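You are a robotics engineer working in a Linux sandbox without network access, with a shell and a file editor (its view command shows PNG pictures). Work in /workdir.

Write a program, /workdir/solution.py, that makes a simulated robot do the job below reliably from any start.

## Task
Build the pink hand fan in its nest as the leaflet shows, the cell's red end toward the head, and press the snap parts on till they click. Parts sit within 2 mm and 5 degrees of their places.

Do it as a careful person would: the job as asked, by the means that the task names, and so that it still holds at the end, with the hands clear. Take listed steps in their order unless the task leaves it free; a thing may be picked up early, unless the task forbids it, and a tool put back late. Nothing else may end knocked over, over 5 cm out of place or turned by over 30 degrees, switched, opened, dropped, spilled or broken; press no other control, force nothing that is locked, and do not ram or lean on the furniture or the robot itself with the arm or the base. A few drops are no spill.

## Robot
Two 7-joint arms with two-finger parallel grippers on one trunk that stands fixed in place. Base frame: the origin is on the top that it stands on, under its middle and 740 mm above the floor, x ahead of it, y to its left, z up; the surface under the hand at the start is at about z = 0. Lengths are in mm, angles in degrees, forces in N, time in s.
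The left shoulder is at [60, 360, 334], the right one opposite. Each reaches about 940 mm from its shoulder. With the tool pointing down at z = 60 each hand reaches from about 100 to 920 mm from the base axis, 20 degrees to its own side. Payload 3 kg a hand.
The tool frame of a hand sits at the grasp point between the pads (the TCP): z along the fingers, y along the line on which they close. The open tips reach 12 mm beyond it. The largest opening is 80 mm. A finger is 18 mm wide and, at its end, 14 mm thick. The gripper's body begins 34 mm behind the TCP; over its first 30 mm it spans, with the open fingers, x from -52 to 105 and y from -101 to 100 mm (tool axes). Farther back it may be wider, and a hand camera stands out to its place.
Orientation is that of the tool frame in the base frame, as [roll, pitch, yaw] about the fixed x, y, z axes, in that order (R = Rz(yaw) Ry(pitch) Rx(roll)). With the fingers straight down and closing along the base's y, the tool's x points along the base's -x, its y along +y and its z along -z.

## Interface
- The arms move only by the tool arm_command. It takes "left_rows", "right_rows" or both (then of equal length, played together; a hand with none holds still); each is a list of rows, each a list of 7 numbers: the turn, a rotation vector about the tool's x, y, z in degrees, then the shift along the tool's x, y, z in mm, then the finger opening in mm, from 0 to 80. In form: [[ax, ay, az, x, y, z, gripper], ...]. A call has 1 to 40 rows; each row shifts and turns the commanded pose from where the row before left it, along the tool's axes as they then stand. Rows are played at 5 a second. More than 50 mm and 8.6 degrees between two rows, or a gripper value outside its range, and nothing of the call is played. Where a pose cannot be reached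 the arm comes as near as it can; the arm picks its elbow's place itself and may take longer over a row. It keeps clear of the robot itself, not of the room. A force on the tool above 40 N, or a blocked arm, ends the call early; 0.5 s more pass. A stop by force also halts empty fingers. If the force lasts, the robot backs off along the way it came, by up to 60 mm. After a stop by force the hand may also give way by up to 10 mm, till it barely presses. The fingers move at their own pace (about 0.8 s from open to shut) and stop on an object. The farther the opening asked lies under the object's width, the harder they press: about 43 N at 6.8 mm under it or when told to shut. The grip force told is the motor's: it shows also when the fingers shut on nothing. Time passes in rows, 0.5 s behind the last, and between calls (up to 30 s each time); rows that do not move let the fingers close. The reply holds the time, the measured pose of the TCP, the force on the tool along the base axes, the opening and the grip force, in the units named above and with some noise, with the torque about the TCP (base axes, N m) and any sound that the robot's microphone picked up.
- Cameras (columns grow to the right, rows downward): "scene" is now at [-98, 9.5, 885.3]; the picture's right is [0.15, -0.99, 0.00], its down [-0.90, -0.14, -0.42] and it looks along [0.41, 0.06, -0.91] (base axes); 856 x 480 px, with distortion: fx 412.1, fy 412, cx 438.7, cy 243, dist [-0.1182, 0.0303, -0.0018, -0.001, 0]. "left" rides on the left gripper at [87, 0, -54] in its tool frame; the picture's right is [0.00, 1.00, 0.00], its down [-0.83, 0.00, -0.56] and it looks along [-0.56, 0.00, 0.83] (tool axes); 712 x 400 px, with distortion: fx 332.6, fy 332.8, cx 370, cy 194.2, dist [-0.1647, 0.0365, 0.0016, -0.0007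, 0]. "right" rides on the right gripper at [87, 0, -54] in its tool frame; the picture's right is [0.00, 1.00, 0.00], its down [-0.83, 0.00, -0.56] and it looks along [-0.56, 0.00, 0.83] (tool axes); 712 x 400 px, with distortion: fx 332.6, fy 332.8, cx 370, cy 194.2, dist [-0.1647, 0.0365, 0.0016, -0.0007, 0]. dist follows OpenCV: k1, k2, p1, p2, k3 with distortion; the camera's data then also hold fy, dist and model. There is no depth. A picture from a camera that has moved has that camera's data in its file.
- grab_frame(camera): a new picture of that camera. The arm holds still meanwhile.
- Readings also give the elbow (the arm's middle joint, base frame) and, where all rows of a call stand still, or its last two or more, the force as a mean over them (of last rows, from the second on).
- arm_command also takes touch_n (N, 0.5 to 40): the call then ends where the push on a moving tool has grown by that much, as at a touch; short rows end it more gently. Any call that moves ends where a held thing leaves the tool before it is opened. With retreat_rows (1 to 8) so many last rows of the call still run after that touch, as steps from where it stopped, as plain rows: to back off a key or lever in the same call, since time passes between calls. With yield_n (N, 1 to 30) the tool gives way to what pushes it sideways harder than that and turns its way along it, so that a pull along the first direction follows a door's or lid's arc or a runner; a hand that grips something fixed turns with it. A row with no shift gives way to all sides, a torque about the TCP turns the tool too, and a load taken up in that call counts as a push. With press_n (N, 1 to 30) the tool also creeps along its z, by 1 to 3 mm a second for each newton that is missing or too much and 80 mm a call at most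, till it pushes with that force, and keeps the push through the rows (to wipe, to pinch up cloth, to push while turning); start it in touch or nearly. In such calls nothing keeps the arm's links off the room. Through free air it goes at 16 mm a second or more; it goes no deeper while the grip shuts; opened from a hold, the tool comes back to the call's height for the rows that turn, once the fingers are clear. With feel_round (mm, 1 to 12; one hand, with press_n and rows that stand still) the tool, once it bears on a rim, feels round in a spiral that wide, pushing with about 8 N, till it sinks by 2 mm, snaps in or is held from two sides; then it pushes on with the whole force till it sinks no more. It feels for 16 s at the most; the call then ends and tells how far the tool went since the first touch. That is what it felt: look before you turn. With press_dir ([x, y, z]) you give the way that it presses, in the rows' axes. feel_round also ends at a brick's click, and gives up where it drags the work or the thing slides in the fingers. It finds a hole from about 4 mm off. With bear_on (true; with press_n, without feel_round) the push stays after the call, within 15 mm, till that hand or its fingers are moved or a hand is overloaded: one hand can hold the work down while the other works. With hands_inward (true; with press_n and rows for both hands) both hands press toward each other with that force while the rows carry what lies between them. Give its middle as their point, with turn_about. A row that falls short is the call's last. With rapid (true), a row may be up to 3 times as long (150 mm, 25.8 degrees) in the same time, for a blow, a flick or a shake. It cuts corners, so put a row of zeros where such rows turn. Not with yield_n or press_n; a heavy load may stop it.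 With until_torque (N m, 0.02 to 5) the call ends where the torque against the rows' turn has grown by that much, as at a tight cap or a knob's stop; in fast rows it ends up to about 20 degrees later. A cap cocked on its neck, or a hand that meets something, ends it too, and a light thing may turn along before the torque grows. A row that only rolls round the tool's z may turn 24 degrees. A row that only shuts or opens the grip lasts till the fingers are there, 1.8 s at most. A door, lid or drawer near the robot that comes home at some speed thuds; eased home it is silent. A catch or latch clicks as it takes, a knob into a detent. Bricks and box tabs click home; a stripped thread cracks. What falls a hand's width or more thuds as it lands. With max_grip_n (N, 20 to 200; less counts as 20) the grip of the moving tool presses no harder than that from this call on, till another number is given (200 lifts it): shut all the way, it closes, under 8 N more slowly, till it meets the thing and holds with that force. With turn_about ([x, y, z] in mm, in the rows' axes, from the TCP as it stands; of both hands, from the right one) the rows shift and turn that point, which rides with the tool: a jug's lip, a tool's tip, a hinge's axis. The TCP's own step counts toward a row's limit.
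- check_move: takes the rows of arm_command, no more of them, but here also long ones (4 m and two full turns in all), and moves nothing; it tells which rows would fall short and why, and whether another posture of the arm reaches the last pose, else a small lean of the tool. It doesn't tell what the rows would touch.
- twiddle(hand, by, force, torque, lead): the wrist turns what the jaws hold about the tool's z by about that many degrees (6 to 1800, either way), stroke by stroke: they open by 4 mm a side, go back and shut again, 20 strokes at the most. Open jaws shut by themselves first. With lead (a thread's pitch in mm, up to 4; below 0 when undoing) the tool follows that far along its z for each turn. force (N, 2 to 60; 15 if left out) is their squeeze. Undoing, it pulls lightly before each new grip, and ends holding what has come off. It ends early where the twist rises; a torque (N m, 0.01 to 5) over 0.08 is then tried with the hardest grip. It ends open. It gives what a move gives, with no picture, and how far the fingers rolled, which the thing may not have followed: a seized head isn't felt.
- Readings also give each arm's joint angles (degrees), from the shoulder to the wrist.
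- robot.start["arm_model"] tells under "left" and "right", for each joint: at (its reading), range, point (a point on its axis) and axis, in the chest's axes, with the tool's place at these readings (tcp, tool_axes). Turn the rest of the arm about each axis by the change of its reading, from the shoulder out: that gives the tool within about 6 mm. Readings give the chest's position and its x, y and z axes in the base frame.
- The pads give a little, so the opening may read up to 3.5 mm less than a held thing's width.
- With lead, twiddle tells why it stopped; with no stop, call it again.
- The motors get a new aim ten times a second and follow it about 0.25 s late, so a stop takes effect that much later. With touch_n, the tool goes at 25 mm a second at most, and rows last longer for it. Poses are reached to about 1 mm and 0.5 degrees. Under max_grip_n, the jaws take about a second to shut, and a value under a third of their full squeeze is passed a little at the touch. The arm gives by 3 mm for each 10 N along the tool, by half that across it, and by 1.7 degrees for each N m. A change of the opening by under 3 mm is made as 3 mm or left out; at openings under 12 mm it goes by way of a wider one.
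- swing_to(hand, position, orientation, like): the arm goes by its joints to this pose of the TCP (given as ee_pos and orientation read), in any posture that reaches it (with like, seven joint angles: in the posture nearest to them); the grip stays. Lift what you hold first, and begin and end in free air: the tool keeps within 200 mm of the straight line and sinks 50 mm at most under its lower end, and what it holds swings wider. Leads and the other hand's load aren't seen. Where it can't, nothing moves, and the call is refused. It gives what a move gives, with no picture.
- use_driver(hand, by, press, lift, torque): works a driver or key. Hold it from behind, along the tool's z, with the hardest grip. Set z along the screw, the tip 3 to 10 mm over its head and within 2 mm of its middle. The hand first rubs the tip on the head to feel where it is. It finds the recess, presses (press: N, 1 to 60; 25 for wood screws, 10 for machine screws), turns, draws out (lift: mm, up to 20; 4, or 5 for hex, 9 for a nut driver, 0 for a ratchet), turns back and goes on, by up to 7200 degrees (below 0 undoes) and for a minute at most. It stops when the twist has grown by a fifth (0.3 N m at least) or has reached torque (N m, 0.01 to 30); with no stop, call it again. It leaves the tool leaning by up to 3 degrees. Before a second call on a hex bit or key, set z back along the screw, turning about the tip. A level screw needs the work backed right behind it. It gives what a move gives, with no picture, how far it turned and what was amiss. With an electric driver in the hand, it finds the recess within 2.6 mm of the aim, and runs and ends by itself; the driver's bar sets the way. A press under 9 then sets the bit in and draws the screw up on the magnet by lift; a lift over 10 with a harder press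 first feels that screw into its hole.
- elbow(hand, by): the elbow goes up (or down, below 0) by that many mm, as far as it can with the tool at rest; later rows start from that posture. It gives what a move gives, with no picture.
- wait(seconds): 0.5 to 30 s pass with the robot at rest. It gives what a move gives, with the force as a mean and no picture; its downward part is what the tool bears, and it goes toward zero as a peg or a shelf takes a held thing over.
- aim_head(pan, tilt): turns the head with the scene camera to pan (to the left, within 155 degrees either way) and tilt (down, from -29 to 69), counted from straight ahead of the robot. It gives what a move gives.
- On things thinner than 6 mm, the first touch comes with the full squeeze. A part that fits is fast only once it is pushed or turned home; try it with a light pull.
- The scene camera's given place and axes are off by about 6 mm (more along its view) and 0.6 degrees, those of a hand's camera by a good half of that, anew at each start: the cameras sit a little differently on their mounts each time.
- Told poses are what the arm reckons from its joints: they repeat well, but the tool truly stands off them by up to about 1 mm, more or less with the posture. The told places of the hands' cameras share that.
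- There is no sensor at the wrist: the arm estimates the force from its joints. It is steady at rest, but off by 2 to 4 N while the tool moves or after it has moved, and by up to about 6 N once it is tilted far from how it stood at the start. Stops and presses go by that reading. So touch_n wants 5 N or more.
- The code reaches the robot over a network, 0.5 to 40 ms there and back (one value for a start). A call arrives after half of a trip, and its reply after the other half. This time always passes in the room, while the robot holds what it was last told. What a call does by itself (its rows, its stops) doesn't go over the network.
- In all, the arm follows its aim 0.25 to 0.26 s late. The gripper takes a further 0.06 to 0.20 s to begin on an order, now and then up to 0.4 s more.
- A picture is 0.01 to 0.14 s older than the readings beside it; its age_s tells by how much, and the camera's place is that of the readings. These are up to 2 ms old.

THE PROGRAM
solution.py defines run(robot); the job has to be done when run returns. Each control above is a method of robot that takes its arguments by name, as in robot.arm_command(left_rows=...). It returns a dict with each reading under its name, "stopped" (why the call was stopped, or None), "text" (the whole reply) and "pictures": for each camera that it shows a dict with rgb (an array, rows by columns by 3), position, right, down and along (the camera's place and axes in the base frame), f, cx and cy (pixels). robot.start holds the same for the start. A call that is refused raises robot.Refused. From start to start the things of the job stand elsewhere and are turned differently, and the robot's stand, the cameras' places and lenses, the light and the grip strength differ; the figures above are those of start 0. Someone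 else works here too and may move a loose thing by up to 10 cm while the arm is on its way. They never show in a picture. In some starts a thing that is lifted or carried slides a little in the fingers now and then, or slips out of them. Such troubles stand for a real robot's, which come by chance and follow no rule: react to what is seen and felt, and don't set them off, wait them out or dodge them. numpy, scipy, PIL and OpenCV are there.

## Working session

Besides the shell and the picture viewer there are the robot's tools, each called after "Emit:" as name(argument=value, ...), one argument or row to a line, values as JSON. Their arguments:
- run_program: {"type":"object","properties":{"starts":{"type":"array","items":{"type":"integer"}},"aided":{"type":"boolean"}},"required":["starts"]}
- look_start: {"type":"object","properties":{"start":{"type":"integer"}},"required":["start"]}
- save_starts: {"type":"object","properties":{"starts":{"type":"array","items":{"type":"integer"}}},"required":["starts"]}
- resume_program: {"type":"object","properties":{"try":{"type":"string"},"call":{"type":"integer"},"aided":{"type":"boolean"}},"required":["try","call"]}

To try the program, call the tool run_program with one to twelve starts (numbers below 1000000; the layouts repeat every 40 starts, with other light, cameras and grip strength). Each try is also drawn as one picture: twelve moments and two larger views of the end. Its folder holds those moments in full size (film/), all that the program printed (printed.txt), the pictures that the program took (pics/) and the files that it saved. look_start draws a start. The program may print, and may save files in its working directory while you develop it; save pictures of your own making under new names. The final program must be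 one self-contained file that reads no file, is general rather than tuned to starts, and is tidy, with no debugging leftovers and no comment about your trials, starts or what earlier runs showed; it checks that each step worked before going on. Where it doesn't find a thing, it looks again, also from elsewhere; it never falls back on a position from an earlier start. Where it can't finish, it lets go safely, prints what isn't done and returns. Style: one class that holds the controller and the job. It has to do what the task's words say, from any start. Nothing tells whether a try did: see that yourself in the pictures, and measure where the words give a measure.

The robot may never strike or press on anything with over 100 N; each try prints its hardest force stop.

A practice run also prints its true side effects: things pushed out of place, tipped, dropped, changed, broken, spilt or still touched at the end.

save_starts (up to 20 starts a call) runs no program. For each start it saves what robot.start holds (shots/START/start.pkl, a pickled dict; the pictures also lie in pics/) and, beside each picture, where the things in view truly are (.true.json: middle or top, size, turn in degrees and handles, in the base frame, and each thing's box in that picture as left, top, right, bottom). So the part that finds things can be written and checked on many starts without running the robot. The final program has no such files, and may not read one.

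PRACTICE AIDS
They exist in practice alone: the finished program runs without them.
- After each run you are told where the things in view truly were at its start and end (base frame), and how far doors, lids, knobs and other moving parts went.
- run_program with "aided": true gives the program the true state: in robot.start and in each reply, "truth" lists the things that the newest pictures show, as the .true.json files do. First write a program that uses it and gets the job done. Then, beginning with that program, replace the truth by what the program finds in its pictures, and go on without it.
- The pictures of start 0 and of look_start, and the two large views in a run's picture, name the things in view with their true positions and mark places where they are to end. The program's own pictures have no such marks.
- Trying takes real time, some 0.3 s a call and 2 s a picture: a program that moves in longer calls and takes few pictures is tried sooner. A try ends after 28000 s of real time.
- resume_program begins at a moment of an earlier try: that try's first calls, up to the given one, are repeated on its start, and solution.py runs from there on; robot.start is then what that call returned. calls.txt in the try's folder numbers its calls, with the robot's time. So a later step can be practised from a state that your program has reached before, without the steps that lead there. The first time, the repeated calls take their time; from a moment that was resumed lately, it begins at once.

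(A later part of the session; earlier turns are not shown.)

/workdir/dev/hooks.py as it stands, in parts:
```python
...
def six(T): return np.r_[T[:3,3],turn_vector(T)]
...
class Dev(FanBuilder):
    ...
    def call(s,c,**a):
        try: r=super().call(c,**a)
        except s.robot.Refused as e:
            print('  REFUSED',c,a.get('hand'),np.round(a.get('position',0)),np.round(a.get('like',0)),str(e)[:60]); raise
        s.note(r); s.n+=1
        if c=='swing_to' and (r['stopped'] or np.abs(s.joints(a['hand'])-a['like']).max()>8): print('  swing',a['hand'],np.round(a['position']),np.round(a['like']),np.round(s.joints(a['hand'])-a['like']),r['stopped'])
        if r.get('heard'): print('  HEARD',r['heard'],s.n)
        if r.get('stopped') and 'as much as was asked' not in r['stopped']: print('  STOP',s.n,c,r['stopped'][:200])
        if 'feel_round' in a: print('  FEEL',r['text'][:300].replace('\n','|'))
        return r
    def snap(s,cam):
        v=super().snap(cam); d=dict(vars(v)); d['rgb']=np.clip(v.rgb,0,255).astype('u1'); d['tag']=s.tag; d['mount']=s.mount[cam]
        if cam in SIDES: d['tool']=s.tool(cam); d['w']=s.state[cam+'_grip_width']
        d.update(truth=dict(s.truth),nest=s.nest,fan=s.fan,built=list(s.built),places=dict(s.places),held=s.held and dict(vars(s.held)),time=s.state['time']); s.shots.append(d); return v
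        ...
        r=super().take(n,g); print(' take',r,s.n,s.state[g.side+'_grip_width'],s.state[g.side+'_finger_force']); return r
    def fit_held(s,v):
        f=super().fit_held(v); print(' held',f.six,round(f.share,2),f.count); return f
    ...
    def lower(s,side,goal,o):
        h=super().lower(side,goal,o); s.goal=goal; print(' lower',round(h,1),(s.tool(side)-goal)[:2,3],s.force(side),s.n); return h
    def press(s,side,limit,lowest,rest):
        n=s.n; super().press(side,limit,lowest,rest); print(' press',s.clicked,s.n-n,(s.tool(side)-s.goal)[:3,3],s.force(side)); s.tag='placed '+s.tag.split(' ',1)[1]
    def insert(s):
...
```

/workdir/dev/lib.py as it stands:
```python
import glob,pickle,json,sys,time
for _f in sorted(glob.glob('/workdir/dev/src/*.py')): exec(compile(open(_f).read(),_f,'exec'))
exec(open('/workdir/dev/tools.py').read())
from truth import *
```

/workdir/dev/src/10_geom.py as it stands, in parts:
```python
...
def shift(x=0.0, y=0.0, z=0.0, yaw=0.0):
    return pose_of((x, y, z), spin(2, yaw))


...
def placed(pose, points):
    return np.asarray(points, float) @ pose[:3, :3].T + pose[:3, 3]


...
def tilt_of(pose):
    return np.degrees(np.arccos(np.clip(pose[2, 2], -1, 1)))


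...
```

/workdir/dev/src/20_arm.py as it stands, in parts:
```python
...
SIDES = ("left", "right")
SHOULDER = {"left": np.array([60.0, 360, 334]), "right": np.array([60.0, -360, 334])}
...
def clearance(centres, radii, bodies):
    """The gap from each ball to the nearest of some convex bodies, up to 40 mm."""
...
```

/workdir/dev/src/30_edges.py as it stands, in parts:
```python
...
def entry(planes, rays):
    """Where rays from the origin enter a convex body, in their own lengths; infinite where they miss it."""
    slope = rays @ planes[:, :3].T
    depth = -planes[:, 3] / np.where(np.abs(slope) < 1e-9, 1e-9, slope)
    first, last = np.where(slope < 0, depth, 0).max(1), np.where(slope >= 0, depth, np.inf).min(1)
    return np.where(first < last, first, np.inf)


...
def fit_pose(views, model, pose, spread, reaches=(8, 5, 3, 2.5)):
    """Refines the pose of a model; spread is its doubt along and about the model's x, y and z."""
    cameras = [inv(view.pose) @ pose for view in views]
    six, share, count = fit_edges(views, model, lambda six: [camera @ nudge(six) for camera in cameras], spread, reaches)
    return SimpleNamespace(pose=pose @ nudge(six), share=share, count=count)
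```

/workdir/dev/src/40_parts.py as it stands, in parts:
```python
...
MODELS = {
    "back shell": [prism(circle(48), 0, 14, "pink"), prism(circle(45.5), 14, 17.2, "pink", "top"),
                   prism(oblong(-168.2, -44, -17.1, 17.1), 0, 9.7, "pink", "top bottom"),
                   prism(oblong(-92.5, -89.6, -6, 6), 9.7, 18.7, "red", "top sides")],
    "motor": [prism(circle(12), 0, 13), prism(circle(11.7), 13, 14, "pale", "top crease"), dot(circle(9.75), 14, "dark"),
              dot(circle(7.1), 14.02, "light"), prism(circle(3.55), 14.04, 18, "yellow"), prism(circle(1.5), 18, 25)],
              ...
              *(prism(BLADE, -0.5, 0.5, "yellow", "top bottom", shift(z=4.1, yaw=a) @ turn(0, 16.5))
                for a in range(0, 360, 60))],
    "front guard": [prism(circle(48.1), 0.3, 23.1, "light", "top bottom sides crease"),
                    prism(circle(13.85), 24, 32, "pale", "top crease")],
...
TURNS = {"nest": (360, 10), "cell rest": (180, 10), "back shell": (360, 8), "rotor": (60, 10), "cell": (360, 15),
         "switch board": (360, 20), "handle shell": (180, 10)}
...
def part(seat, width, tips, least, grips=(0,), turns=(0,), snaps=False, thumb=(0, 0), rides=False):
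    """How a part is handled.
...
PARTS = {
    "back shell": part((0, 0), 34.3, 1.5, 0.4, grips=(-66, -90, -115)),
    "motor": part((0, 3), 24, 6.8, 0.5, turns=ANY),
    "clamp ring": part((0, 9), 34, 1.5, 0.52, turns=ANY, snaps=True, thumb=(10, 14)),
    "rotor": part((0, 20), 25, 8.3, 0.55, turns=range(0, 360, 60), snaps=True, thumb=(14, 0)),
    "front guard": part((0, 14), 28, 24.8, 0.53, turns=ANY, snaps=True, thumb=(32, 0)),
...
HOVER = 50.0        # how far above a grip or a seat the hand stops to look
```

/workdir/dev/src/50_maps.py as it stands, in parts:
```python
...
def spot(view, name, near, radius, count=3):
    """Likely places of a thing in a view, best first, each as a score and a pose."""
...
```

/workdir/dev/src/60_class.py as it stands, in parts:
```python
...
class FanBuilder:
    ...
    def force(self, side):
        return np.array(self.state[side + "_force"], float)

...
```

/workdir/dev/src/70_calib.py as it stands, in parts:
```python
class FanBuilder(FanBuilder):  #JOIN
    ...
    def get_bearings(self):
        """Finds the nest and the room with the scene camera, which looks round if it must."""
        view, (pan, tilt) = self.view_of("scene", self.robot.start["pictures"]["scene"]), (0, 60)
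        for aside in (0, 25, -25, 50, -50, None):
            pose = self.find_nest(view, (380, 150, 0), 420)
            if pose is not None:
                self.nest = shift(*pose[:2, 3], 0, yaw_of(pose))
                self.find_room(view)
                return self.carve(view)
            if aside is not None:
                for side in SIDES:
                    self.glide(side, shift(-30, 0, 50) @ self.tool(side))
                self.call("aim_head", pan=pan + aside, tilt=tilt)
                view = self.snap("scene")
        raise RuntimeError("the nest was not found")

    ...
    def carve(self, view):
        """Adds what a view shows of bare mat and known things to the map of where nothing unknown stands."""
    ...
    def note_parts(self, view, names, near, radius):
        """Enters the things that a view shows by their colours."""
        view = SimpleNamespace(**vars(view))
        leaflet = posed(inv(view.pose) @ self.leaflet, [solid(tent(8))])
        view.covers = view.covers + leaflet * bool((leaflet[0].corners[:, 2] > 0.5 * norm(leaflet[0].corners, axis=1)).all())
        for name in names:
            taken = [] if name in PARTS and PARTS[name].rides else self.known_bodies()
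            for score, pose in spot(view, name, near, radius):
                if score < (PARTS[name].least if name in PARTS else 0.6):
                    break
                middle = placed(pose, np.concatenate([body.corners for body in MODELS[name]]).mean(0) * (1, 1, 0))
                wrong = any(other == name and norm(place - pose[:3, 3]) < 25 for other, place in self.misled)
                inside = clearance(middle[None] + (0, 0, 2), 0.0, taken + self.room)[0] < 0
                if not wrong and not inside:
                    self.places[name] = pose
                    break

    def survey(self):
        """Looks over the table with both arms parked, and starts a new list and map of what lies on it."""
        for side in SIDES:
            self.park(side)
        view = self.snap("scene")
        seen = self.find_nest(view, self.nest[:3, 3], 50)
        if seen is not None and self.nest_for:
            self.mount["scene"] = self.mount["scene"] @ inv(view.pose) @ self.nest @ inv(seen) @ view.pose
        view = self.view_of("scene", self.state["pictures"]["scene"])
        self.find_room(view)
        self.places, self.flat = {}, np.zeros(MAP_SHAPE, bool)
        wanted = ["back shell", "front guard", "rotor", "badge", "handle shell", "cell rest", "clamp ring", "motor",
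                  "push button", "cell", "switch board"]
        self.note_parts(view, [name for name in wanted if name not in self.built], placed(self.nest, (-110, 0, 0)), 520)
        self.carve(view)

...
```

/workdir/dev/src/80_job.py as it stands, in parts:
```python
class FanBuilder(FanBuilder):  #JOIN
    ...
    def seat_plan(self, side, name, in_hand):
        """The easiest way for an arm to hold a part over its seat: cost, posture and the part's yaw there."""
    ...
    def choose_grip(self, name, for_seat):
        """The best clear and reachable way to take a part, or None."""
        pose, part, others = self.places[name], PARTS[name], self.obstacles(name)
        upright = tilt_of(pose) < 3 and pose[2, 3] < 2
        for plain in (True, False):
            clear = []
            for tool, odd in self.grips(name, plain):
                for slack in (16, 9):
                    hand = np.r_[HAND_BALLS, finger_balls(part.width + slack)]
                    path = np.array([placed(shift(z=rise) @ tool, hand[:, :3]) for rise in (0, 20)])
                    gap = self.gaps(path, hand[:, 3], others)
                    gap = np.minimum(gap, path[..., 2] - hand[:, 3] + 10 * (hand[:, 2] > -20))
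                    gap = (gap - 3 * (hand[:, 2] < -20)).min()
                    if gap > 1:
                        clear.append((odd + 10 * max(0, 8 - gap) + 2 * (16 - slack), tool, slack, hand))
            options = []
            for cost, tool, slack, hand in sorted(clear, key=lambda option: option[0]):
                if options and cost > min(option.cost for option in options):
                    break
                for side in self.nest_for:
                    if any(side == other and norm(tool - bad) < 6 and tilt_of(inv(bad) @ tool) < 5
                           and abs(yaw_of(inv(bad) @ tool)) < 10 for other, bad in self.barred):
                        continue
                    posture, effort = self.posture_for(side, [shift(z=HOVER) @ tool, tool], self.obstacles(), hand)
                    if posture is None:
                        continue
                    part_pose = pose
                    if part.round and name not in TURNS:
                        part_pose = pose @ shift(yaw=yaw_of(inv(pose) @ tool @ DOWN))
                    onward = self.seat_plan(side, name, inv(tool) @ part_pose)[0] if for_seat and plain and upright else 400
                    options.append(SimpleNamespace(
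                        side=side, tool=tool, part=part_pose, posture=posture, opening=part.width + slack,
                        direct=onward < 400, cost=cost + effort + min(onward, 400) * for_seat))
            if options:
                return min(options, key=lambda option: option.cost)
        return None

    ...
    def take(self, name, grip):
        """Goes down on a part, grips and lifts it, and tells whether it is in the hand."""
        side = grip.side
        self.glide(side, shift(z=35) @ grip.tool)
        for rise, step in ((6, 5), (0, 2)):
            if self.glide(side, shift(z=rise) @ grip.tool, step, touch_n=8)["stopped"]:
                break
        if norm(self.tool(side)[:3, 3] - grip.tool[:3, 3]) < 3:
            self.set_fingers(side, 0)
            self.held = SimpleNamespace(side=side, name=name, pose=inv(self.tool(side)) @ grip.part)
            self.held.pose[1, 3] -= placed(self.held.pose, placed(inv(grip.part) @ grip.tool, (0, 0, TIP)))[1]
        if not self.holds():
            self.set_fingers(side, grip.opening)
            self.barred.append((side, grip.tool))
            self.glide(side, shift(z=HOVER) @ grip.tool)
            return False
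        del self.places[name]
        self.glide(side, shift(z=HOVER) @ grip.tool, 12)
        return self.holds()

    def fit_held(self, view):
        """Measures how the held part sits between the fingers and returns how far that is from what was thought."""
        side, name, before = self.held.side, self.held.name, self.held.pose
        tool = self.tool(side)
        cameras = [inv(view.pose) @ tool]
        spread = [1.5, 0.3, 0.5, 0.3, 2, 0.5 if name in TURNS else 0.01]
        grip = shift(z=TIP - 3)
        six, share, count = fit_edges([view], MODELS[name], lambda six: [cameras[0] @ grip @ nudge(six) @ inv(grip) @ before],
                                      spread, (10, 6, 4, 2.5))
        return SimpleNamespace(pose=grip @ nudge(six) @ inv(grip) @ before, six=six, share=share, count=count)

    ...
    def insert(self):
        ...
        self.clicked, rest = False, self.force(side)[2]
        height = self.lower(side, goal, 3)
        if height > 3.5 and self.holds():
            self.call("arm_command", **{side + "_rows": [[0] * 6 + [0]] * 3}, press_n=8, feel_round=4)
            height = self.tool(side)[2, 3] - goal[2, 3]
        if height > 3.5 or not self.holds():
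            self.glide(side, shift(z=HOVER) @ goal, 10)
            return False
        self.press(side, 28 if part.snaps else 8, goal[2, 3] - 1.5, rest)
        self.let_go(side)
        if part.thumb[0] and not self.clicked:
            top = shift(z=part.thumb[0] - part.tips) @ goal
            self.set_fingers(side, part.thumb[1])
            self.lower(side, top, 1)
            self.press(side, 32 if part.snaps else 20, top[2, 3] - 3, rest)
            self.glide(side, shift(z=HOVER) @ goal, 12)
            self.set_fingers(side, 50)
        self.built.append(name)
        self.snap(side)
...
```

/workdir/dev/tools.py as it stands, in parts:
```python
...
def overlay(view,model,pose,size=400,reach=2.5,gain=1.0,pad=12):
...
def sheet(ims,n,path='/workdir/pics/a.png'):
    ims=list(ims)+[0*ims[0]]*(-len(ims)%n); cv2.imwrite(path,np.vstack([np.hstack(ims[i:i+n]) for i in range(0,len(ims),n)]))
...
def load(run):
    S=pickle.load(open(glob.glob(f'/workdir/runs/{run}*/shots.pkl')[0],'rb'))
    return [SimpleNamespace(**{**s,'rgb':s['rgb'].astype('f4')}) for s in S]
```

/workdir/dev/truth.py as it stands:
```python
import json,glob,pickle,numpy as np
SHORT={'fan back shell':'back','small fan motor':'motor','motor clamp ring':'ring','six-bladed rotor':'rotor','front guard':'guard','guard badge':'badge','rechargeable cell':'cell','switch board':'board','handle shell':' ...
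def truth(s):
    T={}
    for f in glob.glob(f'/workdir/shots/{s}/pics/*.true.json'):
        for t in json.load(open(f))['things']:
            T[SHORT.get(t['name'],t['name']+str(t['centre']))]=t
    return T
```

View /workdir/pics/a.png

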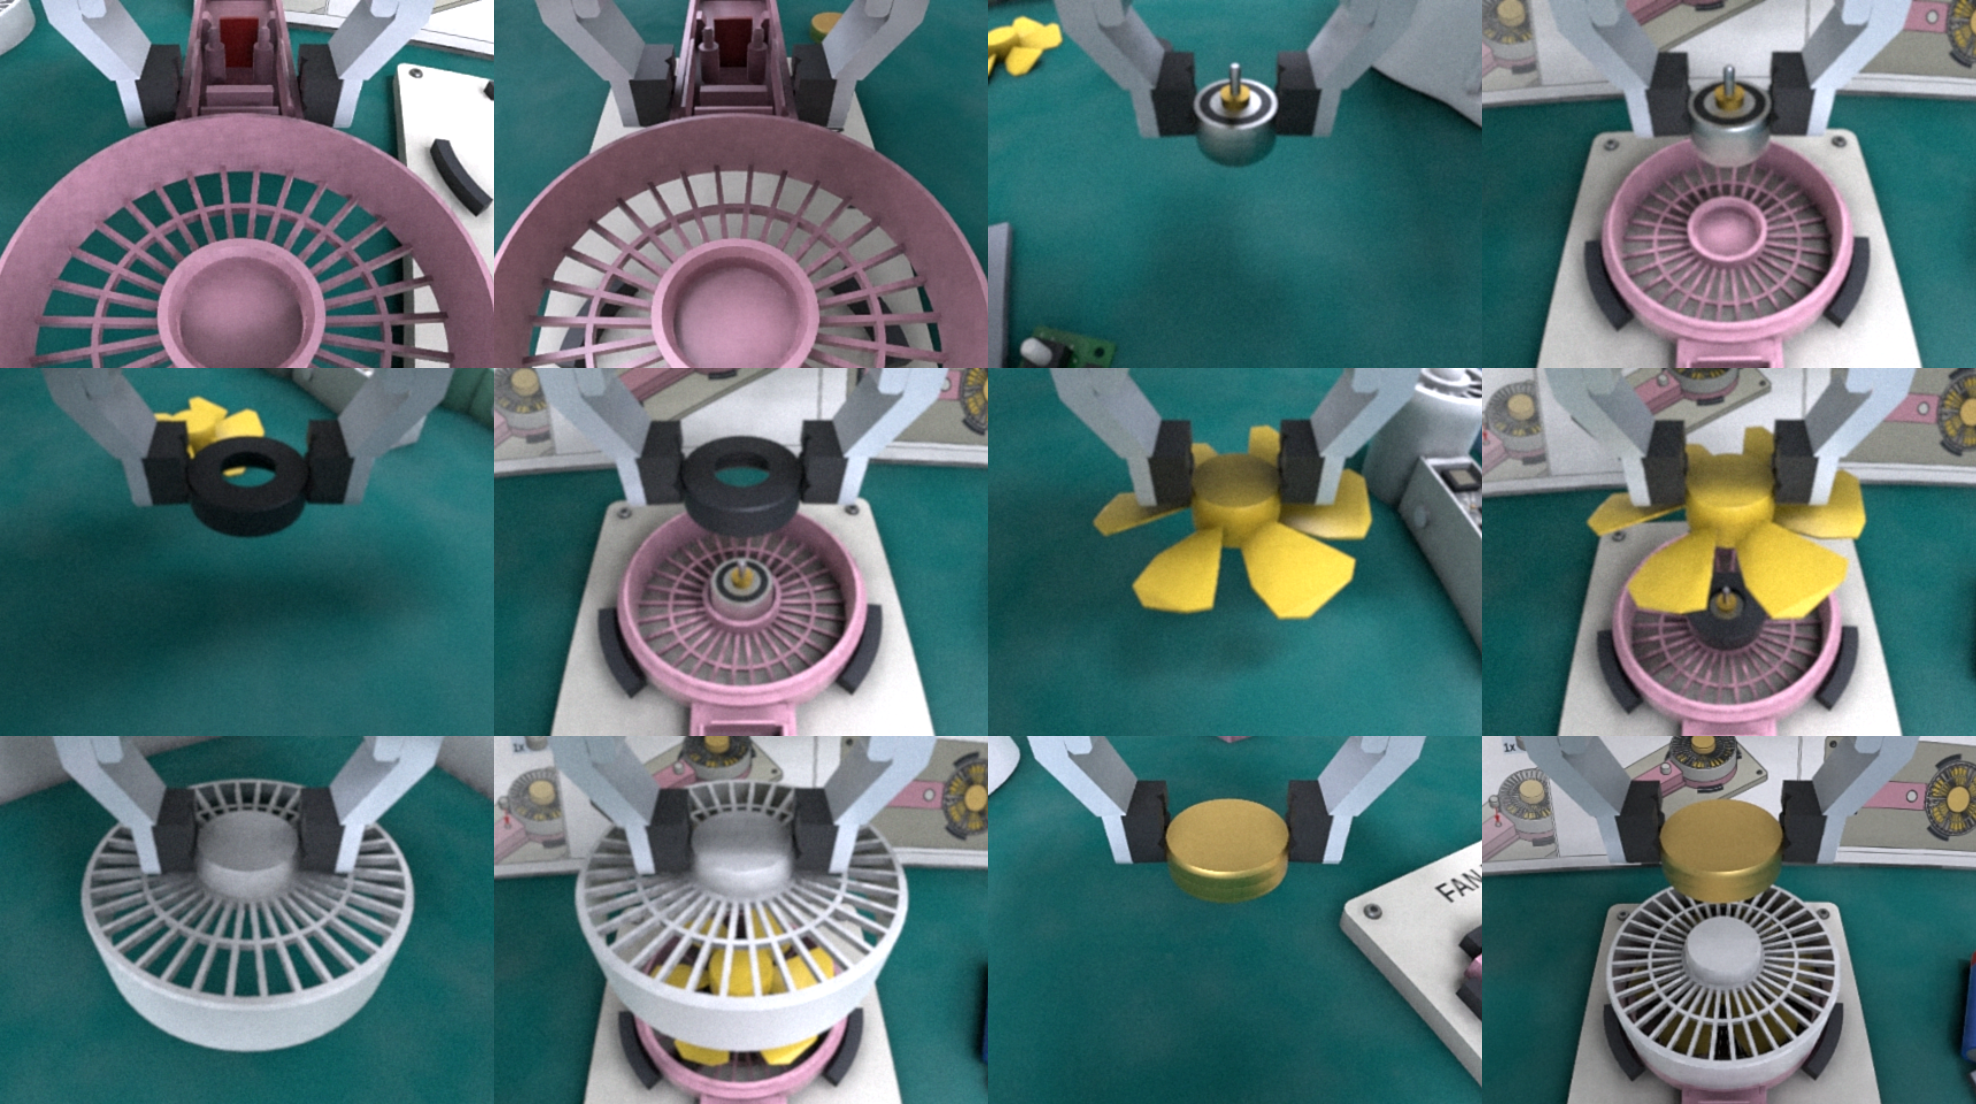

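```bash
cd /workdir/dev
python - <<'E'
p='src/40_parts.py'; s=open(p).read()
s=s.replace("for a in range(0, 360, 60))],\n    \"front","for a in range(38, 360, 60))],\n    \"front")
open(p,'w').write(s)

p='src/70_calib.py'; s=open(p).read()
a=s.index("            for score, pose in spot(view, name, near, radius):"); b=s.index("    def survey")
s=s[:a]+'''            centre = np.concatenate([body.corners for body in MODELS[name]]).mean(0) * (1, 1, 0) + (0, 0, 2)
            options = [(score * 0.6 ** sum(other == name and norm(place - pose[:3, 3]) < 25 for other, place in self.misled),
                        pose) for score, pose in spot(view, name, near, radius)
                       if clearance(placed(pose, centre)[None], 0.0, taken + self.room)[0] > 0]
            score, pose = max(options, key=lambda option: option[0], default=(0, None))
            if score > (PARTS[name].least if name in PARTS else 0.6):
                self.places[name] = pose

'''+s[b:]
s=s.replace('''                    self.carve(view)
                    break
        return name in self.places
''','''                    self.carve(view)
                    break
        if name not in self.places and any(other == name for other, _ in self.misled):
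            self.misled = [entry for entry in self.misled if entry[0] != name]
            self.survey()
        return name in self.places
''')
open(p,'w').write(s)

p='src/80_job.py'; s=open(p).read()
s=s.replace('''        upright = tilt_of(pose) < 3 and pose[2, 3] < 2
        for plain in (True, False):
''','''        upright, onward = tilt_of(pose) < 3 and pose[2, 3] < 2, {}
        for plain in (True, False):
''')
s=s.replace('''                    onward = self.seat_plan(side, name, inv(tool) @ part_pose)[0] if for_seat and plain and upright else 400
                    options.append(SimpleNamespace(
                        side=side, tool=tool, part=part_pose, posture=posture, opening=part.width + slack,
                        direct=onward < 400, cost=cost + effort + min(onward, 400) * for_seat))
''','''                    way = side, plain, part.round or (inv(tool) @ pose)[0, 0] > 0
                    if way not in onward:
                        direct = for_seat and plain and upright
                        onward[way] = min(400, self.seat_plan(side, name, inv(tool) @ part_pose)[0]) if direct else 400
                    stretch = max(0, norm((tool[:3, 3] - SHOULDER[side])[:2]) - 620)
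                    options.append(SimpleNamespace(
                        side=side, tool=tool, part=part_pose, posture=posture, opening=part.width + slack,
                        direct=onward[way] < 400, cost=cost + effort + 0.5 * stretch + onward[way] * for_seat))
''')
s=s.replace('''                if options and cost > min(option.cost for option in options):
''','''                if options and cost + min(onward.values()) * for_seat > min(option.cost for option in options):
''')
s=s.replace('''        del self.places[name]
        self.glide(side, shift(z=HOVER) @ grip.tool, 12)
''','''        del self.places[name]
        if grip.direct:
            fit = self.fit_gripped(self.snap(side))
        self.glide(side, shift(z=HOVER) @ grip.tool, 12)
''')
s=s.replace('''    def fit_held(self, view):''','''    def fit_gripped(self, view):
        """Measures a part that is gripped but still stands on the mat."""
        tool, name = self.tool(self.held.side), self.held.name
        fit = fit_pose([view], MODELS[name], tool @ self.held.pose, [2, 1, 0.02, 0.01, 0.01, 1 if name in TURNS else 0.01],
                       (10, 6, 4, 2.5))
        fit.was = self.held.pose
        if fit.share > 0.5:
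            self.held.pose = inv(tool) @ fit.pose
        return fit

    def fit_held(self, view):''')
s=s.replace("spread = [1.5, 0.3, 0.5, 0.3, 2, 0.5 if name in TURNS else 0.01]","spread = [1.5, 0.3, 1.5, 0.3, 2, 0.5 if name in TURNS else 0.01]")
s=s.replace("self.press(side, 28 if part.snaps else 8, goal[2, 3] - 1.5, rest)","self.press(side, 28 if part.snaps else 15, goal[2, 3] - 1.5, rest)")
s=s.replace('''        if part.thumb[0] and not self.clicked:''','''        if part.thumb[0] and not self.clicked:''')
open(p,'w').write(s)

p='src/30_edges.py'; s=open(p).read()
open(p,'w').write(s)

p='hooks.py'; s=open(p).read()
s=s.replace('''    def fit_held(s,v):''','''    def fit_gripped(s,v):
        s.shots[-1]['tag']='gripped '+s.held.name; f=super().fit_gripped(v); print(' gripped',six(inv(f.was)@s.held.pose),round(f.share,2),f.count); return f
    def glide(s,side,goal,step=20.0,**o):
        r=super().glide(side,goal,step,**o)
        if s.log is not None: s.log.append((s.tool(side)-goal)[:3,3].round(1).tolist())
        return r
    def fit_held(s,v):''')
s=s.replace("s.n=0","s.n=0; s.log=None")
s=s.replace("h=super().lower(side,goal,o); s.goal=goal; print(' lower',round(h,1),(s.tool(side)-goal)[:2,3],s.force(side),s.n); return h","s.log=[]; h=super().lower(side,goal,o); s.goal=goal; print(' lower',round(h,1),s.log,s.force(side),s.n); s.log=None; return h")
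s=s.replace("        if r.get('heard'):","        if s.pressing and c=='arm_command': side=[k for k in SIDES if k+'_rows' in a][0]; print('     ',(s.tool(side)-s.goal)[:3,3],s.force(side))\n        if r.get('heard'):")
s=s.replace("n=s.n; super().press(side,limit,lowest,rest);","n=s.n; s.pressing=True; super().press(side,limit,lowest,rest); s.pressing=False;")
s=s.replace("s.n=0;","s.n=0; s.pressing=False;",1)
open(p,'w').write(s)
E
grep -n "ROUND" src/*.py; cd ..; python dev/build.py hooks.py
```

```text
1347 lines
```

Emit:
run_program(
  starts=[38],
  aided=true,
)

```text
start 38: the program ran to its end; ended at 450 s after 403 calls; force stops 0; side effects: none; picture: runs/012_start38/film.png
truly, at the start (base frame, mm): fan back shell middle [355.0, 163.0, 10.0], turned 103.0 degrees; small fan motor middle [203.0, -200.0, 13.0], turned 156.0 degrees; switch board middle [264.0, -143.0, 10.0], turned -100.0 degrees; motor clamp ring middle [260.0, -328.0, 5.0], turned -120.0 degrees; six-bladed rotor middle [368.0, -355.0, 7.0], turned 131.0 degrees; front guard middle [486.0, 397.0, 16.0], turned 175.0 degrees; guard badge middle [177.0, 103.0, 5.0], turned -90.0 degrees; rechargeable cell middle [411.0, -108.0, 9.0], turned 64.0 degrees; handle shell middle [281.0, 334.0, 9.0], turned 7.0 degrees; push button middle [476.0, -184.0, 5.0], turned 92.0 degrees; hand fan leaflet middle [620.0, 22.0, 133.0], turned -90.0 degrees; cell rest middle [339.0, -146.0, 9.0], turned -74.0 degrees; unfinished fan middle [381.0, -463.0, 34.0], turned -93.0 degrees
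truly, at the end (base frame, mm): fan back shell middle [353.0, 31.0, 20.0], turned -90.0 degrees; switch board middle [341.0, 31.0, 34.0], turned -90.0 degrees; motor clamp ring middle [413.0, 31.0, 24.0], turned -75.0 degrees; six-bladed rotor middle [413.0, 31.0, 37.0], turned 152.0 degrees; front guard middle [413.0, 31.0, 40.0], turned 145.0 degrees; guard badge middle [413.0, 31.0, 53.0], turned -165.0 degrees; rechargeable cell middle [287.0, 30.0, 24.0], turned 89.0 degrees; handle shell middle [304.0, 30.0, 29.0], turned -90.0 degrees; push button middle [345.0, 31.0, 43.0], turned 47.0 degrees
28, -1, 0, [69, 25, 2, 130, -2, 25, 71]) 0.1
 gripped [ 0.31  0.25  0.   -0.   -0.    0.14] 0.95 19
 take True 301 11.0 35.0
 held [-0.3  -0.26  0.29 -0.   -1.24 -0.07] 0.95 18
 station [ 0.41 -0.21  0.33 -0.01]
 lower -0.4 [[-0.2, 0.1, 0.2], [0.2, -0.2, -0.6], [0.2, 0.0, 0.0], [0.4, 0.0, 2.6]] [-0.2 -0.5  2.6] 308
      [ 0.4  -0.08 -0.37] [-0.8 -0.1  5.3]
      [ 0.5  -0.18 -0.47] [-1.2  0.7  7.9]
      [ 0.6  -0.28 -0.47] [-1.9  1.5 10.6]
      [ 0.6  -0.28 -0.47] [-0.6  0.9 15.1]
      [ 0.6  -0.28 -0.47] [-0.9  1.6 17.9]
      [-0.    0.02 -0.37] [-0.3 -0.1  4.7]
 press False 6 [-0.    0.02 -0.37] [-0.3 -0.1  4.7]
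 insert True ([341.0, 29.0, 34.0], [24.0, 44.0], -90.0, 0)
===== handle shell 318 382.2
 grip handle shell ('right', 146, 'direct', 50, 97, 0, [73, 52, -1, 80, 1, 49, -25]) 0.1
 fit handle shell [281.48 333.76  -0.  ] 97 tilt 0 0.88 72
 grip handle shell ('right', 96, 'direct', 50, 97, 0, [73, 51, -1, 80, 1, 48, -25]) 0.1
 gripped [ 0.21 -0.5  -0.01 -0.   -0.   -0.02] 0.75 30
 take True 332 33.3 35.1
 held [-0.29  0.7   0.69  0.1  -0.5   0.12] 0.74 29
 station [ 0.26 -0.06  0.21  0.02]
 lower 1.9 [[-0.0, -0.1, 0.2], [0.5, 0.3, 0.1], [0.2, 0.1, -0.3], [-0.3, -0.0, 4.9]] [ 1.9 -0.3  2.5] 339
      [-0.3  -0.01  1.81] [ 1.8 -0.8  4.7]
      [-0.2   0.09  1.71] [ 1.1 -1.6  7.3]
      [-0.1   0.09  1.71] [ 0.7 -2.4  9.9]
      [-0.    0.19  1.51] [-0.6 -4.2 15.1]
      [-0.3  -0.21  0.51] [-1.6 -5.9 16.8]
  HEARD snap 344
      [-0.4  -0.51  0.81] [2.6 0.4 0.8]
 press True 6 [-0.4  -0.51  0.81] [2.6 0.4 0.8]
 insert True ([304.0, 30.0, 29.0], [20.0, 38.0], -90.0, 0)
===== push button 349 417.1
 grip push button ('right', 90, 'direct', 31, 45, 0, [24, 17, -1, 146, 1, 18, -23]) 0.2
 fit push button [ 476.53 -184.82    0.  ] 0 tilt 0 1.0 48
 grip push button ('right', 79, 'direct', 31, 45, 0, [24, 17, -1, 146, 1, 17, -23]) 0.1
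 gripped [-0.03  0.1   0.   -0.   -0.   -0.  ] 1.0 8
 take True 362 13.9 35.0
 held [ 0.86  0.04  0.94  0.   -0.08  0.  ] 0.5 4
 station [ 0.12  0.06  0.15 -0.01]
 lower 1.0 [[-0.6, -0.7, -0.1], [-0.2, -0.1, -0.4], [0.0, 0.2, -0.2], [0.2, 0.7, 4.0]] [1.5 0.  1.2] 369
      [0.23 0.67 0.9 ] [ 1.4 -0.6  2.9]
      [0.33 0.87 0.8 ] [ 0.9 -1.1  5.3]
      [0.53 0.97 0.6 ] [ 0.4 -1.7  7.7]
      [ 0.93  0.77 -0.5 ] [-0.2 -3.  10.8]
  HEARD snap 373
      [ 0.83  0.77 -0.4 ] [ 1.1 -0.8  3.8]
 press True 5 [ 0.83  0.77 -0.4 ] [ 1.1 -0.8  3.8]
 insert True ([345.0, 31.0, 43.0], [38.0, 47.0], 47.0, 0)
The fan is built.
real 357 cpu 34
```

```bash
cd /workdir; grep -v "^      \[" runs/012_start38/printed.txt | cut -c1-170 | head -120
```

```text
calib left [ 0.49  2.24 -5.59  0.12  0.44  0.22] [414.25  29.98  -0.07] [1.07 1.   1.01] 34.0
calib right [-1.31 -0.28 -9.54  0.05  0.1  -0.1 ] [413.53  29.75  -0.2 ] [1.02 1.   1.04] 64.1
survey 40 shell(296,150) guard(488,396) rotor(368,-354) badge(178,104) shell(284,334) rest(340,-146) ring(262,-328) motor(204,-198) button(478,-184) cell(414,-110) board(
 grip cell ('left', 60, 'aside', 27, -25, 0, [52, 31, 1, 118, -1, 31, 29]) 0.1
 fit cell [ 411.65 -108.04    0.  ] -26 tilt 0 0.9 97
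 grip cell ('left', 43, 'aside', 27, -26, 0, [54, 30, -1, 119, 1, 31, 27]) 0.1
 grip switch board ('left', 138, 'aside', 28, -13, 10, [68, 29, 1, 121, -10, 39, 63]) 0.5
 fit switch board [ 270.03 -143.82    0.  ] -10 tilt 0 0.96 65
 grip switch board ('left', 125, 'aside', 28, -10, 10, [69, 29, -1, 120, -8, 40, 65]) 0.3
===== back shell 51 87.6
 grip back shell ('left', 70, 'direct', 50.3, -168, 0, [34, 8, 0, 163, 0, 10, -135]) 0.1
 fit back shell [296.86 149.83   0.02] -167 tilt 0 0.72 98
 grip back shell ('left', 38, 'direct', 50.3, -167, 0, [34, 8, -1, 162, 1, 10, -135]) 0.1
 gripped [ 0.59  0.28  0.01 -0.    0.01  0.04] 0.93 42
 take True 63 33.3 34.9
 held [-2.72 -0.38  0.03  0.07 -0.38 -0.05] 0.98 44
 station [ 0.06 -0.05  0.35  0.  ]
 lower 0.3 [[-0.1, -0.3, 0.2], [0.0, 0.1, -0.1], [0.3, 0.1, 0.2], [-0.5, -0.1, 3.3]] [ 0.1 -0.4  0.3] 70
 press False 6 [-0.48 -0.13 -0.74] [-3.8  0.1  0.6]
 insert True ([354.0, 29.0, 20.0], [10.0, 30.0], -90.0, 0)
===== motor 80 124.7
 grip motor ('left', 20, 'direct', 40, -30, 0, [76, 30, -1, 121, 1, 30, 45]) 1.2
 fit motor [ 204.45 -199.49    0.  ] 0 tilt 0 0.98 155
 grip motor ('left', 14, 'direct', 40, -30, 0, [76, 30, -1, 121, 1, 30, 45]) 0.7
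 gripped [ 0.02  0.54  0.    0.   -0.    0.  ] 0.67 20
 take True 92 22.7 35.0
 held [ 0.39 -0.32  1.13 -0.08  4.06  0.  ] 0.54 15
 station [0.29 0.24 0.27 0.01]
 lower -0.3 [[1.3, 0.1, 0.2], [-0.7, 0.6, -0.2], [0.6, 0.4, 0.0], [-0.4, -0.4, 2.7]] [ 1.1 -0.3  3.3] 99
 press False 6 [-0.49 -0.14 -0.07] [ 1.6 -0.1  5.3]
 insert True ([413.0, 30.0, 25.0], [13.0, 38.0], -173.0, 0)
===== clamp ring 109 157.3
 grip clamp ring ('left', 75, 'direct', 50, -45, 0, [73, 50, 1, 84, -1, 46, 29]) 1.2
 fit clamp ring [ 261.81 -328.1    -0.01] 0 tilt 0 0.87 104
 grip clamp ring ('left', 75, 'direct', 50, -45, 0, [73, 50, 1, 84, -1, 46, 29]) 1.2
 gripped [-0.49  1.15 -0.    0.   -0.    0.  ] 0.63 29
 take True 121 32.2 34.7
 held [ 0.1  -1.26 -0.27 -0.15 -0.81 -0.  ] 0.76 35
 station [ 0.41 -0.16  0.39 -0.  ]
 lower 1.0 [[-0.1, -0.6, -0.6], [-0.2, 0.6, -0.1], [-0.2, -0.1, 0.5], [-0.1, 0.4, 4.0]] [-0.5 -0.1  1.9] 128
  HEARD snap 136
 press True 9 [-0.63  0.5  -0.4 ] [-4.3  0.8  7.9]
 insert True ([414.0, 29.0, 24.0], [19.0, 29.0], -75.0, 0)
===== rotor 141 191.8
 grip rotor ('left', 127, 'direct', 41, -49, 0, [68, 63, -2, 58, 2, 59, 17]) 0.4
 fit rotor [ 369.82 -354.97    0.  ] 41 tilt 0 0.83 164
 grip rotor ('left', 123, 'direct', 41, -49, 0, [67, 63, -1, 58, 1, 59, 17]) 0.4
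 gripped [ 0.8  -0.23  0.    0.   -0.   -0.  ] 0.6 58
 take True 153 24.2 35.2
 held [-0.11 -0.44  0.16 -0.21  0.57 -0.22] 0.55 53
 station [0.47 0.05 0.1  0.15]
 lower 1.1 [[0.8, -0.2, -0.4], [-0.3, -0.4, 0.3], [-0.5, 0.7, -0.6], [0.8, -0.1, 4.1]] [0.  0.8 3.7] 160
  HEARD snap 168
 press True 9 [ 1.31 -0.32 -0.4 ] [-0.9  0.1  6.1]
 insert True ([414.0, 30.0, 37.0], [30.0, 44.0], 151.0, 0)
===== front guard 173 225.6
 grip front guard ('left', 20, 'direct', 44, 30, 0, [-4, 10, 0, 151, 0, 19, 25]) 0.4
 fit front guard [487.18 396.87   0.03] 0 tilt 0 0.92 273
 grip front guard ('left', 14, 'direct', 44, 30, 0, [-5, 10, 0, 151, 0, 19, 25]) 0.5
 gripped [ 0.32 -0.29  0.04 -0.   -0.   -0.  ] 0.82 166
 take True 186 28.3 34.6
 held [ 0.06  0.43 -0.11 -0.   -0.12  0.  ] 0.76 155
 station [ 0.41  0.07  0.29 -0.01]
 lower 0.7 [[0.4, 0.0, -0.1], [0.4, -0.1, 0.9], [-0.2, -0.3, -1.0], [0.1, -0.5, 3.7]] [-1.5 -0.3  1.8] 194
  HEARD snap 202
 press True 9 [ 0.2  -0.16 -0.52] [-1.9 -2.2  6.5]
 insert True ([413.0, 30.0, 40.0], [24.0, 56.0], 145.0, 0)
===== badge 207 260.0
 grip badge ('right', 84, 'direct', 52, 75, 0, [75, 19, 0, 141, 0, 20, 1]) 1.5
 fit badge [177.73 103.73   0.  ] 0 tilt 0 0.93 69
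 grip badge ('right', 21, 'direct', 52, 75, 0, [75, 19, 0, 141, 0, 20, 1]) 0.7
 gripped [ 0.  0.  0. -0.  0. -0.] 0.33 14
 take True 221 34.6 35.0
 held [ 0.62  0.49  0.84 -0.18 -1.35 -0.  ] 0.76 31
 station [-0.11  0.06  0.09  0.03]
 lower 1.3 [[-0.0, 0.1, 0.0], [-0.5, -0.1, -0.1], [0.1, 0.6, 0.1], [0.7, -0.0, 4.3]] [1.  0.6 1.5] 228
  HEARD snap 237
 press True 10 [ 0.98  0.17 -0.29] [1.5 1.7 7. ]
 insert True ([413.0, 30.0, 53.0], [48.0, 58.0], -165.0, 0)
===== cell 242 299.0
 grip cell ('right', 74, 'direct', 34, -26, 0, [36, 14, 0, 150, 0, 16, 61]) 0.1
 fit cell [ 410.96 -108.38    0.  ] -26 tilt 0 0.95 103
 grip cell ('right', 62, 'direct', 34, -26, 0, [36, 14, -1, 150, 1, 16, 61]) 0.1
 gripped [ 0.1   0.35 -0.01 -0.    0.    0.16] 0.98 52
 take True 254 16.5 35.4
 held [-1.02  0.06  0.66  0.   -0.29  0.08] 1.0 53
 station [ 0.34 -0.07 -0.   -0.  ]
 lower 5.8 [[-0.9, 0.0, -0.5], [0.8, -0.3, 0.6], [-0.4, -0.1, -0.8], [-0.4, 0.7, 8.8]] [ 0.7 -0.2  0.9] 262
  HEARD snap 263
  STOP 263 arm_command stopped in row 3 (right hand): it sank and bears again, or is held from two sides; the commanded pose is now the measured one
  FEEL time: 321.4|left_ee_pos: [347.5, 359.5, 670.2]|left_orientation: [180.0, 0.2, 179.8]|left_force: [0.1, 0.3, 0.6]|left_mean force: [0.16, 0.12, 0.64]|left_wrist_tor
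 press True 2 [-0.41  0.33  0.34] [1.6 0.1 2.7]
 insert True ([288.0, 30.0, 24.0], [14.0, 33.0], 89.0, 93)
===== switch board 269 326.2
 grip switch board ('left', 580, 'aside', 21, -11, 10, [68, 29, 0, 120, -9, 39, 65]) 0.7
 fit switch board [ 270.14 -143.76    0.  ] -10 tilt 0 0.93 63
 grip switch board ('left', 535, 'aside', 21, -10, 10, [69, 29, 0, 120, -8, 40, 65]) 0.4
 take True 282 10.9 34.8
 lower -0.1 [[-0.2, 0.0, -0.1], [0.1, -0.7, 0.7], [-0.1, 0.1, -0.4], [-0.2, 0.7, 7.9]] [-1.1  0.   2.4] 287
 aside switch board [ 237.73 -143.89   -0.18]
 grip switch board ('left', 25, 'direct', 28, 0, 0, [70, 25, 1, 130, -1, 25, 71]) 0.1
 fit switch board [ 237.67 -144.51   -0.  ] -1 tilt 0 1.0 67
 grip switch board ('left', 17, 'direct', 28, -1, 0, [69, 25, 2, 130, -2, 25, 71]) 0.1
 gripped [ 0.31  0.25  0.   -0.   -0.    0.14] 0.95 19
 take True 301 11.0 35.0
 held [-0.3  -0.26  0.29 -0.   -1.24 -0.07] 0.95 18
 station [ 0.41 -0.21  0.33 -0.01]
 lower -0.4 [[-0.2, 0.1, 0.2], [0.2, -0.2, -0.6], [0.2, 0.0, 0.0], [0.4, 0.0, 2.6]] [-0.2 -0.5  2.6] 308
 press False 6 [-0.    0.02 -0.37] [-0.3 -0.1  4.7]
 insert True ([341.0, 29.0, 34.0], [24.0, 44.0], -90.0, 0)
===== handle shell 318 382.2
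 grip handle shell ('right', 146, 'direct', 50, 97, 0, [73, 52, -1, 80, 1, 49, -25]) 0.1
 fit handle shell [281.48 333.76  -0.  ] 97 tilt 0 0.88 72
 grip handle shell ('right', 96, 'direct', 50, 97, 0, [73, 51, -1, 80, 1, 48, -25]) 0.1
 gripped [ 0.21 -0.5  -0.01 -0.   -0.   -0.02] 0.75 30
 take True 332 33.3 35.1
 held [-0.29  0.7   0.69  0.1  -0.5   0.12] 0.74 29
 station [ 0.26 -0.06  0.21  0.02]
 lower 1.9 [[-0.0, -0.1, 0.2], [0.5, 0.3, 0.1], [0.2, 0.1, -0.3], [-0.3, -0.0, 4.9]] [ 1.9 -0.3  2.5] 339
  HEARD snap 344
```

View /workdir/runs/012_start38/film.png

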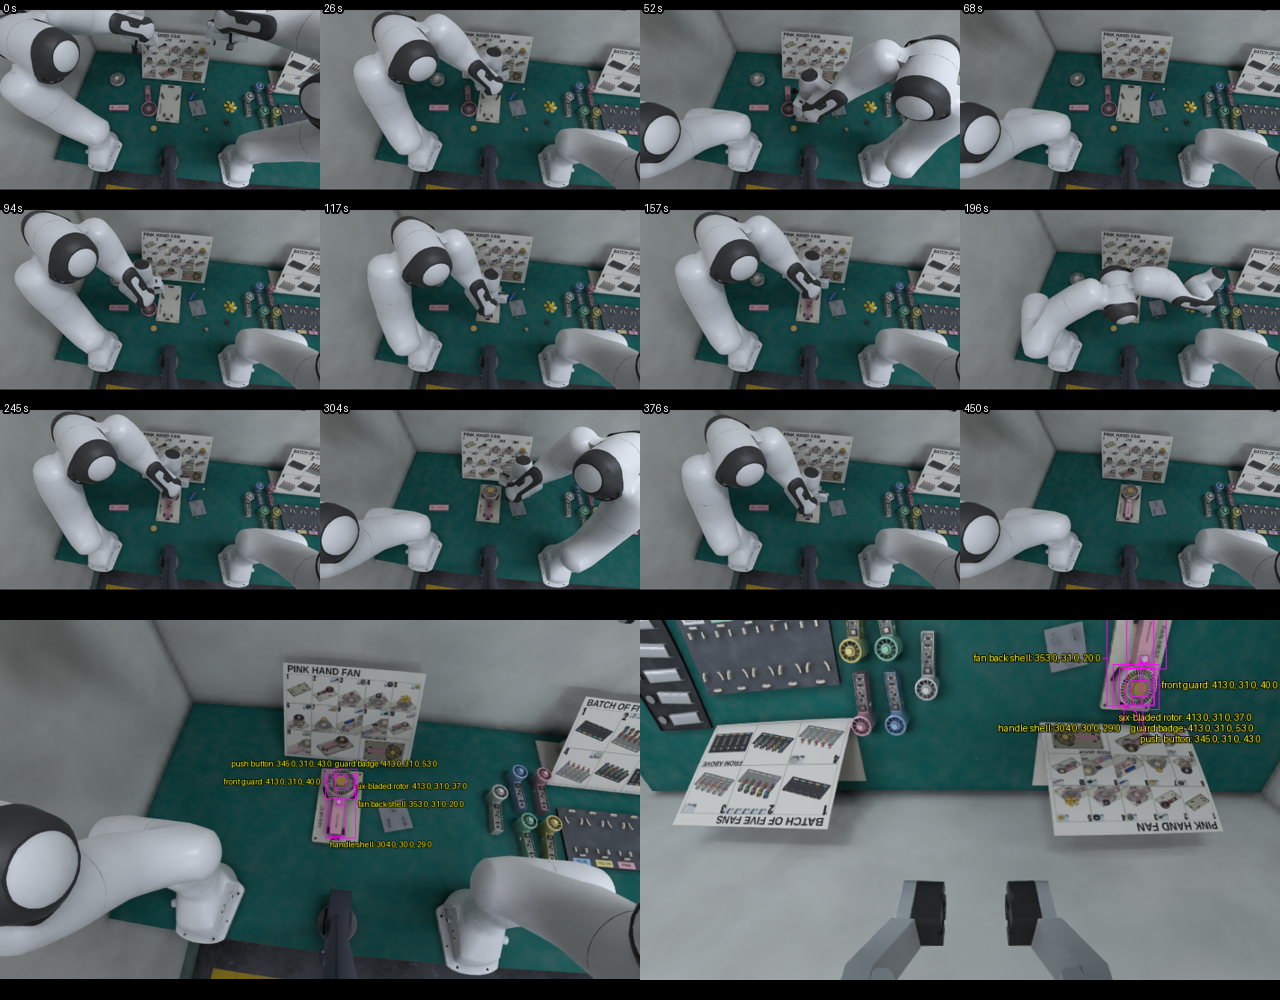

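```bash
cd /workdir; mkdir -p keep; cp -r dev/src keep/src_012
awk '/=====/{print} /^      \[/{printf "%s |", $0} /HEARD/{print}' runs/012_start38/printed.txt | sed 's/  */ /g' | cut -c1-420; cd dev; cat > t.py <<'E'
from lib import *
S=load('012'); ims=[]
for n in PARTS:
    for t in ('gripped ','over '):
        v=[v for v in S if v.tag==t+n][0]
        ims.append(overlay(v,MODELS[n],v.tool@v.held['pose'],size=390,pad=25,reach=4))
sheet(ims,5)
E
python t.py
```

```text
===== back shell 51 87.6
 [-0.38 -0.13 -0.04] [-3.2 0.2 3.6] | [-0.58 0.17 -0.54] [-4.6 0.7 6.5] | [-0.58 0.07 -0.54] [-5. 2.3 8.7] | [-0.58 -0.03 -0.64] [-6.1 2.5 12.8] | [-0.58 -0.13 -0.74] [-6.9 3.3 16. ] | [-0.48 -0.13 -0.74] [-3.8 0.1 0.6] |===== motor 80 124.7
 [-0.39 -0.44 -0.37] [0.8 0. 5.4] | [-0.19 -0.54 -0.37] [0.1 0.6 7.8] | [-0.09 -0.64 -0.47] [-0.4 1.3 10.6] | [-0.09 -0.64 -0.47] [ 0.4 3.2 15.5] | [ 0.21 -1.04 -0.67] [-1.6 3.2 17.5] | [-0.49 -0.14 -0.07] [ 1.6 -0.1 5.3] |===== clamp ring 109 157.3
 [-0.03 0.4 0.9 ] [-2.6 0.3 4.3] | [-0.03 0.4 0.9 ] [-1.4 0.7 6.3] | [-0.03 0.2 0.9 ] [-1.9 1.4 8.9] | [0.07 0.2 0.8 ] [-4.2 3.1 14. ] | [0.07 0.1 0.7 ] [-4.4 3.6 16.9] | [ 0.07 -0. 0.7 ] [-5.4 4.6 19.3] | [ 0.07 -0. 0.6 ] [-6.1 5.2 21.9] | [-0.63 0.5 -0.5 ] [-8.8 4.7 23.3] | HEARD snap 136
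 [-0.63 0.5 -0.4 ] [-4.3 0.8 7.9] |===== rotor 141 191.8
 [ 0.91 -0.22 0.9 ] [0. 0.7 3.9] | [ 1.21 -0.22 1. ] [-1.7 1.2 8.2] | [ 1.31 -0.12 0.9 ] [-1.9 1.2 10.8] | [ 1.21 -0.52 0.7 ] [-1.5 2.6 12.8] | [ 1.31 -0.32 0.7 ] [-4. 2.5 15.9] | [ 1.31 -0.32 0.6 ] [-2.1 2.8 17.6] | [ 1.31 -0.32 0.4 ] [-3.1 3.6 20.1] | [ 1.31 -0.32 -0.4 ] [-4. 4.3 21.4] | HEARD snap 168
 [ 1.31 -0.32 -0.4 ] [-0.9 0.1 6.1] |===== front guard 173 225.6
 [0.2 0.04 0.68] [-1.4 -1.3 5. ] | [ 0.3 -0.16 0.68] [-2. -0.1 7.2] | [ 0.2 -0.46 0.58] [-1. 0.6 9.2] | [ 0.4 -0.46 0.48] [-4. 0.3 14.5] | [ 0.4 -0.56 0.48] [-2.8 0.6 16.5] | [ 0.5 -0.66 0.38] [-4.6 1.5 19.4] | [ 0.4 -0.66 0.38] [-4. 2.1 21.6] | [ 0.2 -0.36 -0.52] [-4.9 2.9 21.9] | HEARD snap 202
 [ 0.2 -0.16 -0.52] [-1.9 -2.2 6.5] |===== badge 207 260.0
 [0.78 0.07 1.21] [0.9 0.4 3.5] | [0.58 0.17 1.11] [ 1.7 -0.2 5.8] | [0.78 0.47 1.11] [1. 0.5 9.9] | [0.78 0.47 1.01] [ 0.1 -0.3 11.9] | [0.88 0.47 0.91] [-0.7 -1.2 14.1] | [0.88 0.47 0.81] [-1.6 -2.2 16.8] | [0.88 0.47 0.81] [-2.4 -3.2 19.2] | [0.68 0.27 0.41] [-2.9 -3.8 21.1] | [ 0.98 0.17 -0.29] [-3. -2.7 21.1] | HEARD snap 237
 [ 0.98 0.17 -0.29] [1.5 1.7 7. ] |===== cell 242 299.0
 HEARD snap 263
 [-0.41 0.33 0.34] [ 1. -0.9 5.3] | [-0.41 0.33 0.34] [1.6 0.1 2.7] |===== switch board 269 326.2
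 [ 0.4 -0.08 -0.37] [-0.8 -0.1 5.3] | [ 0.5 -0.18 -0.47] [-1.2 0.7 7.9] | [ 0.6 -0.28 -0.47] [-1.9 1.5 10.6] | [ 0.6 -0.28 -0.47] [-0.6 0.9 15.1] | [ 0.6 -0.28 -0.47] [-0.9 1.6 17.9] | [-0. 0.02 -0.37] [-0.3 -0.1 4.7] |===== handle shell 318 382.2
 [-0.3 -0.01 1.81] [ 1.8 -0.8 4.7] | [-0.2 0.09 1.71] [ 1.1 -1.6 7.3] | [-0.1 0.09 1.71] [ 0.7 -2.4 9.9] | [-0. 0.19 1.51] [-0.6 -4.2 15.1] | [-0.3 -0.21 0.51] [-1.6 -5.9 16.8] | HEARD snap 344
 [-0.4 -0.51 0.81] [2.6 0.4 0.8] |===== push button 349 417.1
 [0.23 0.67 0.9 ] [ 1.4 -0.6 2.9] | [0.33 0.87 0.8 ] [ 0.9 -1.1 5.3] | [0.53 0.97 0.6 ] [ 0.4 -1.7 7.7] | [ 0.93 0.77 -0.5 ] [-0.2 -3. 10.8] | HEARD snap 373
 [ 0.83 0.77 -0.4 ] [ 1.1 -0.8 3.8] |
```

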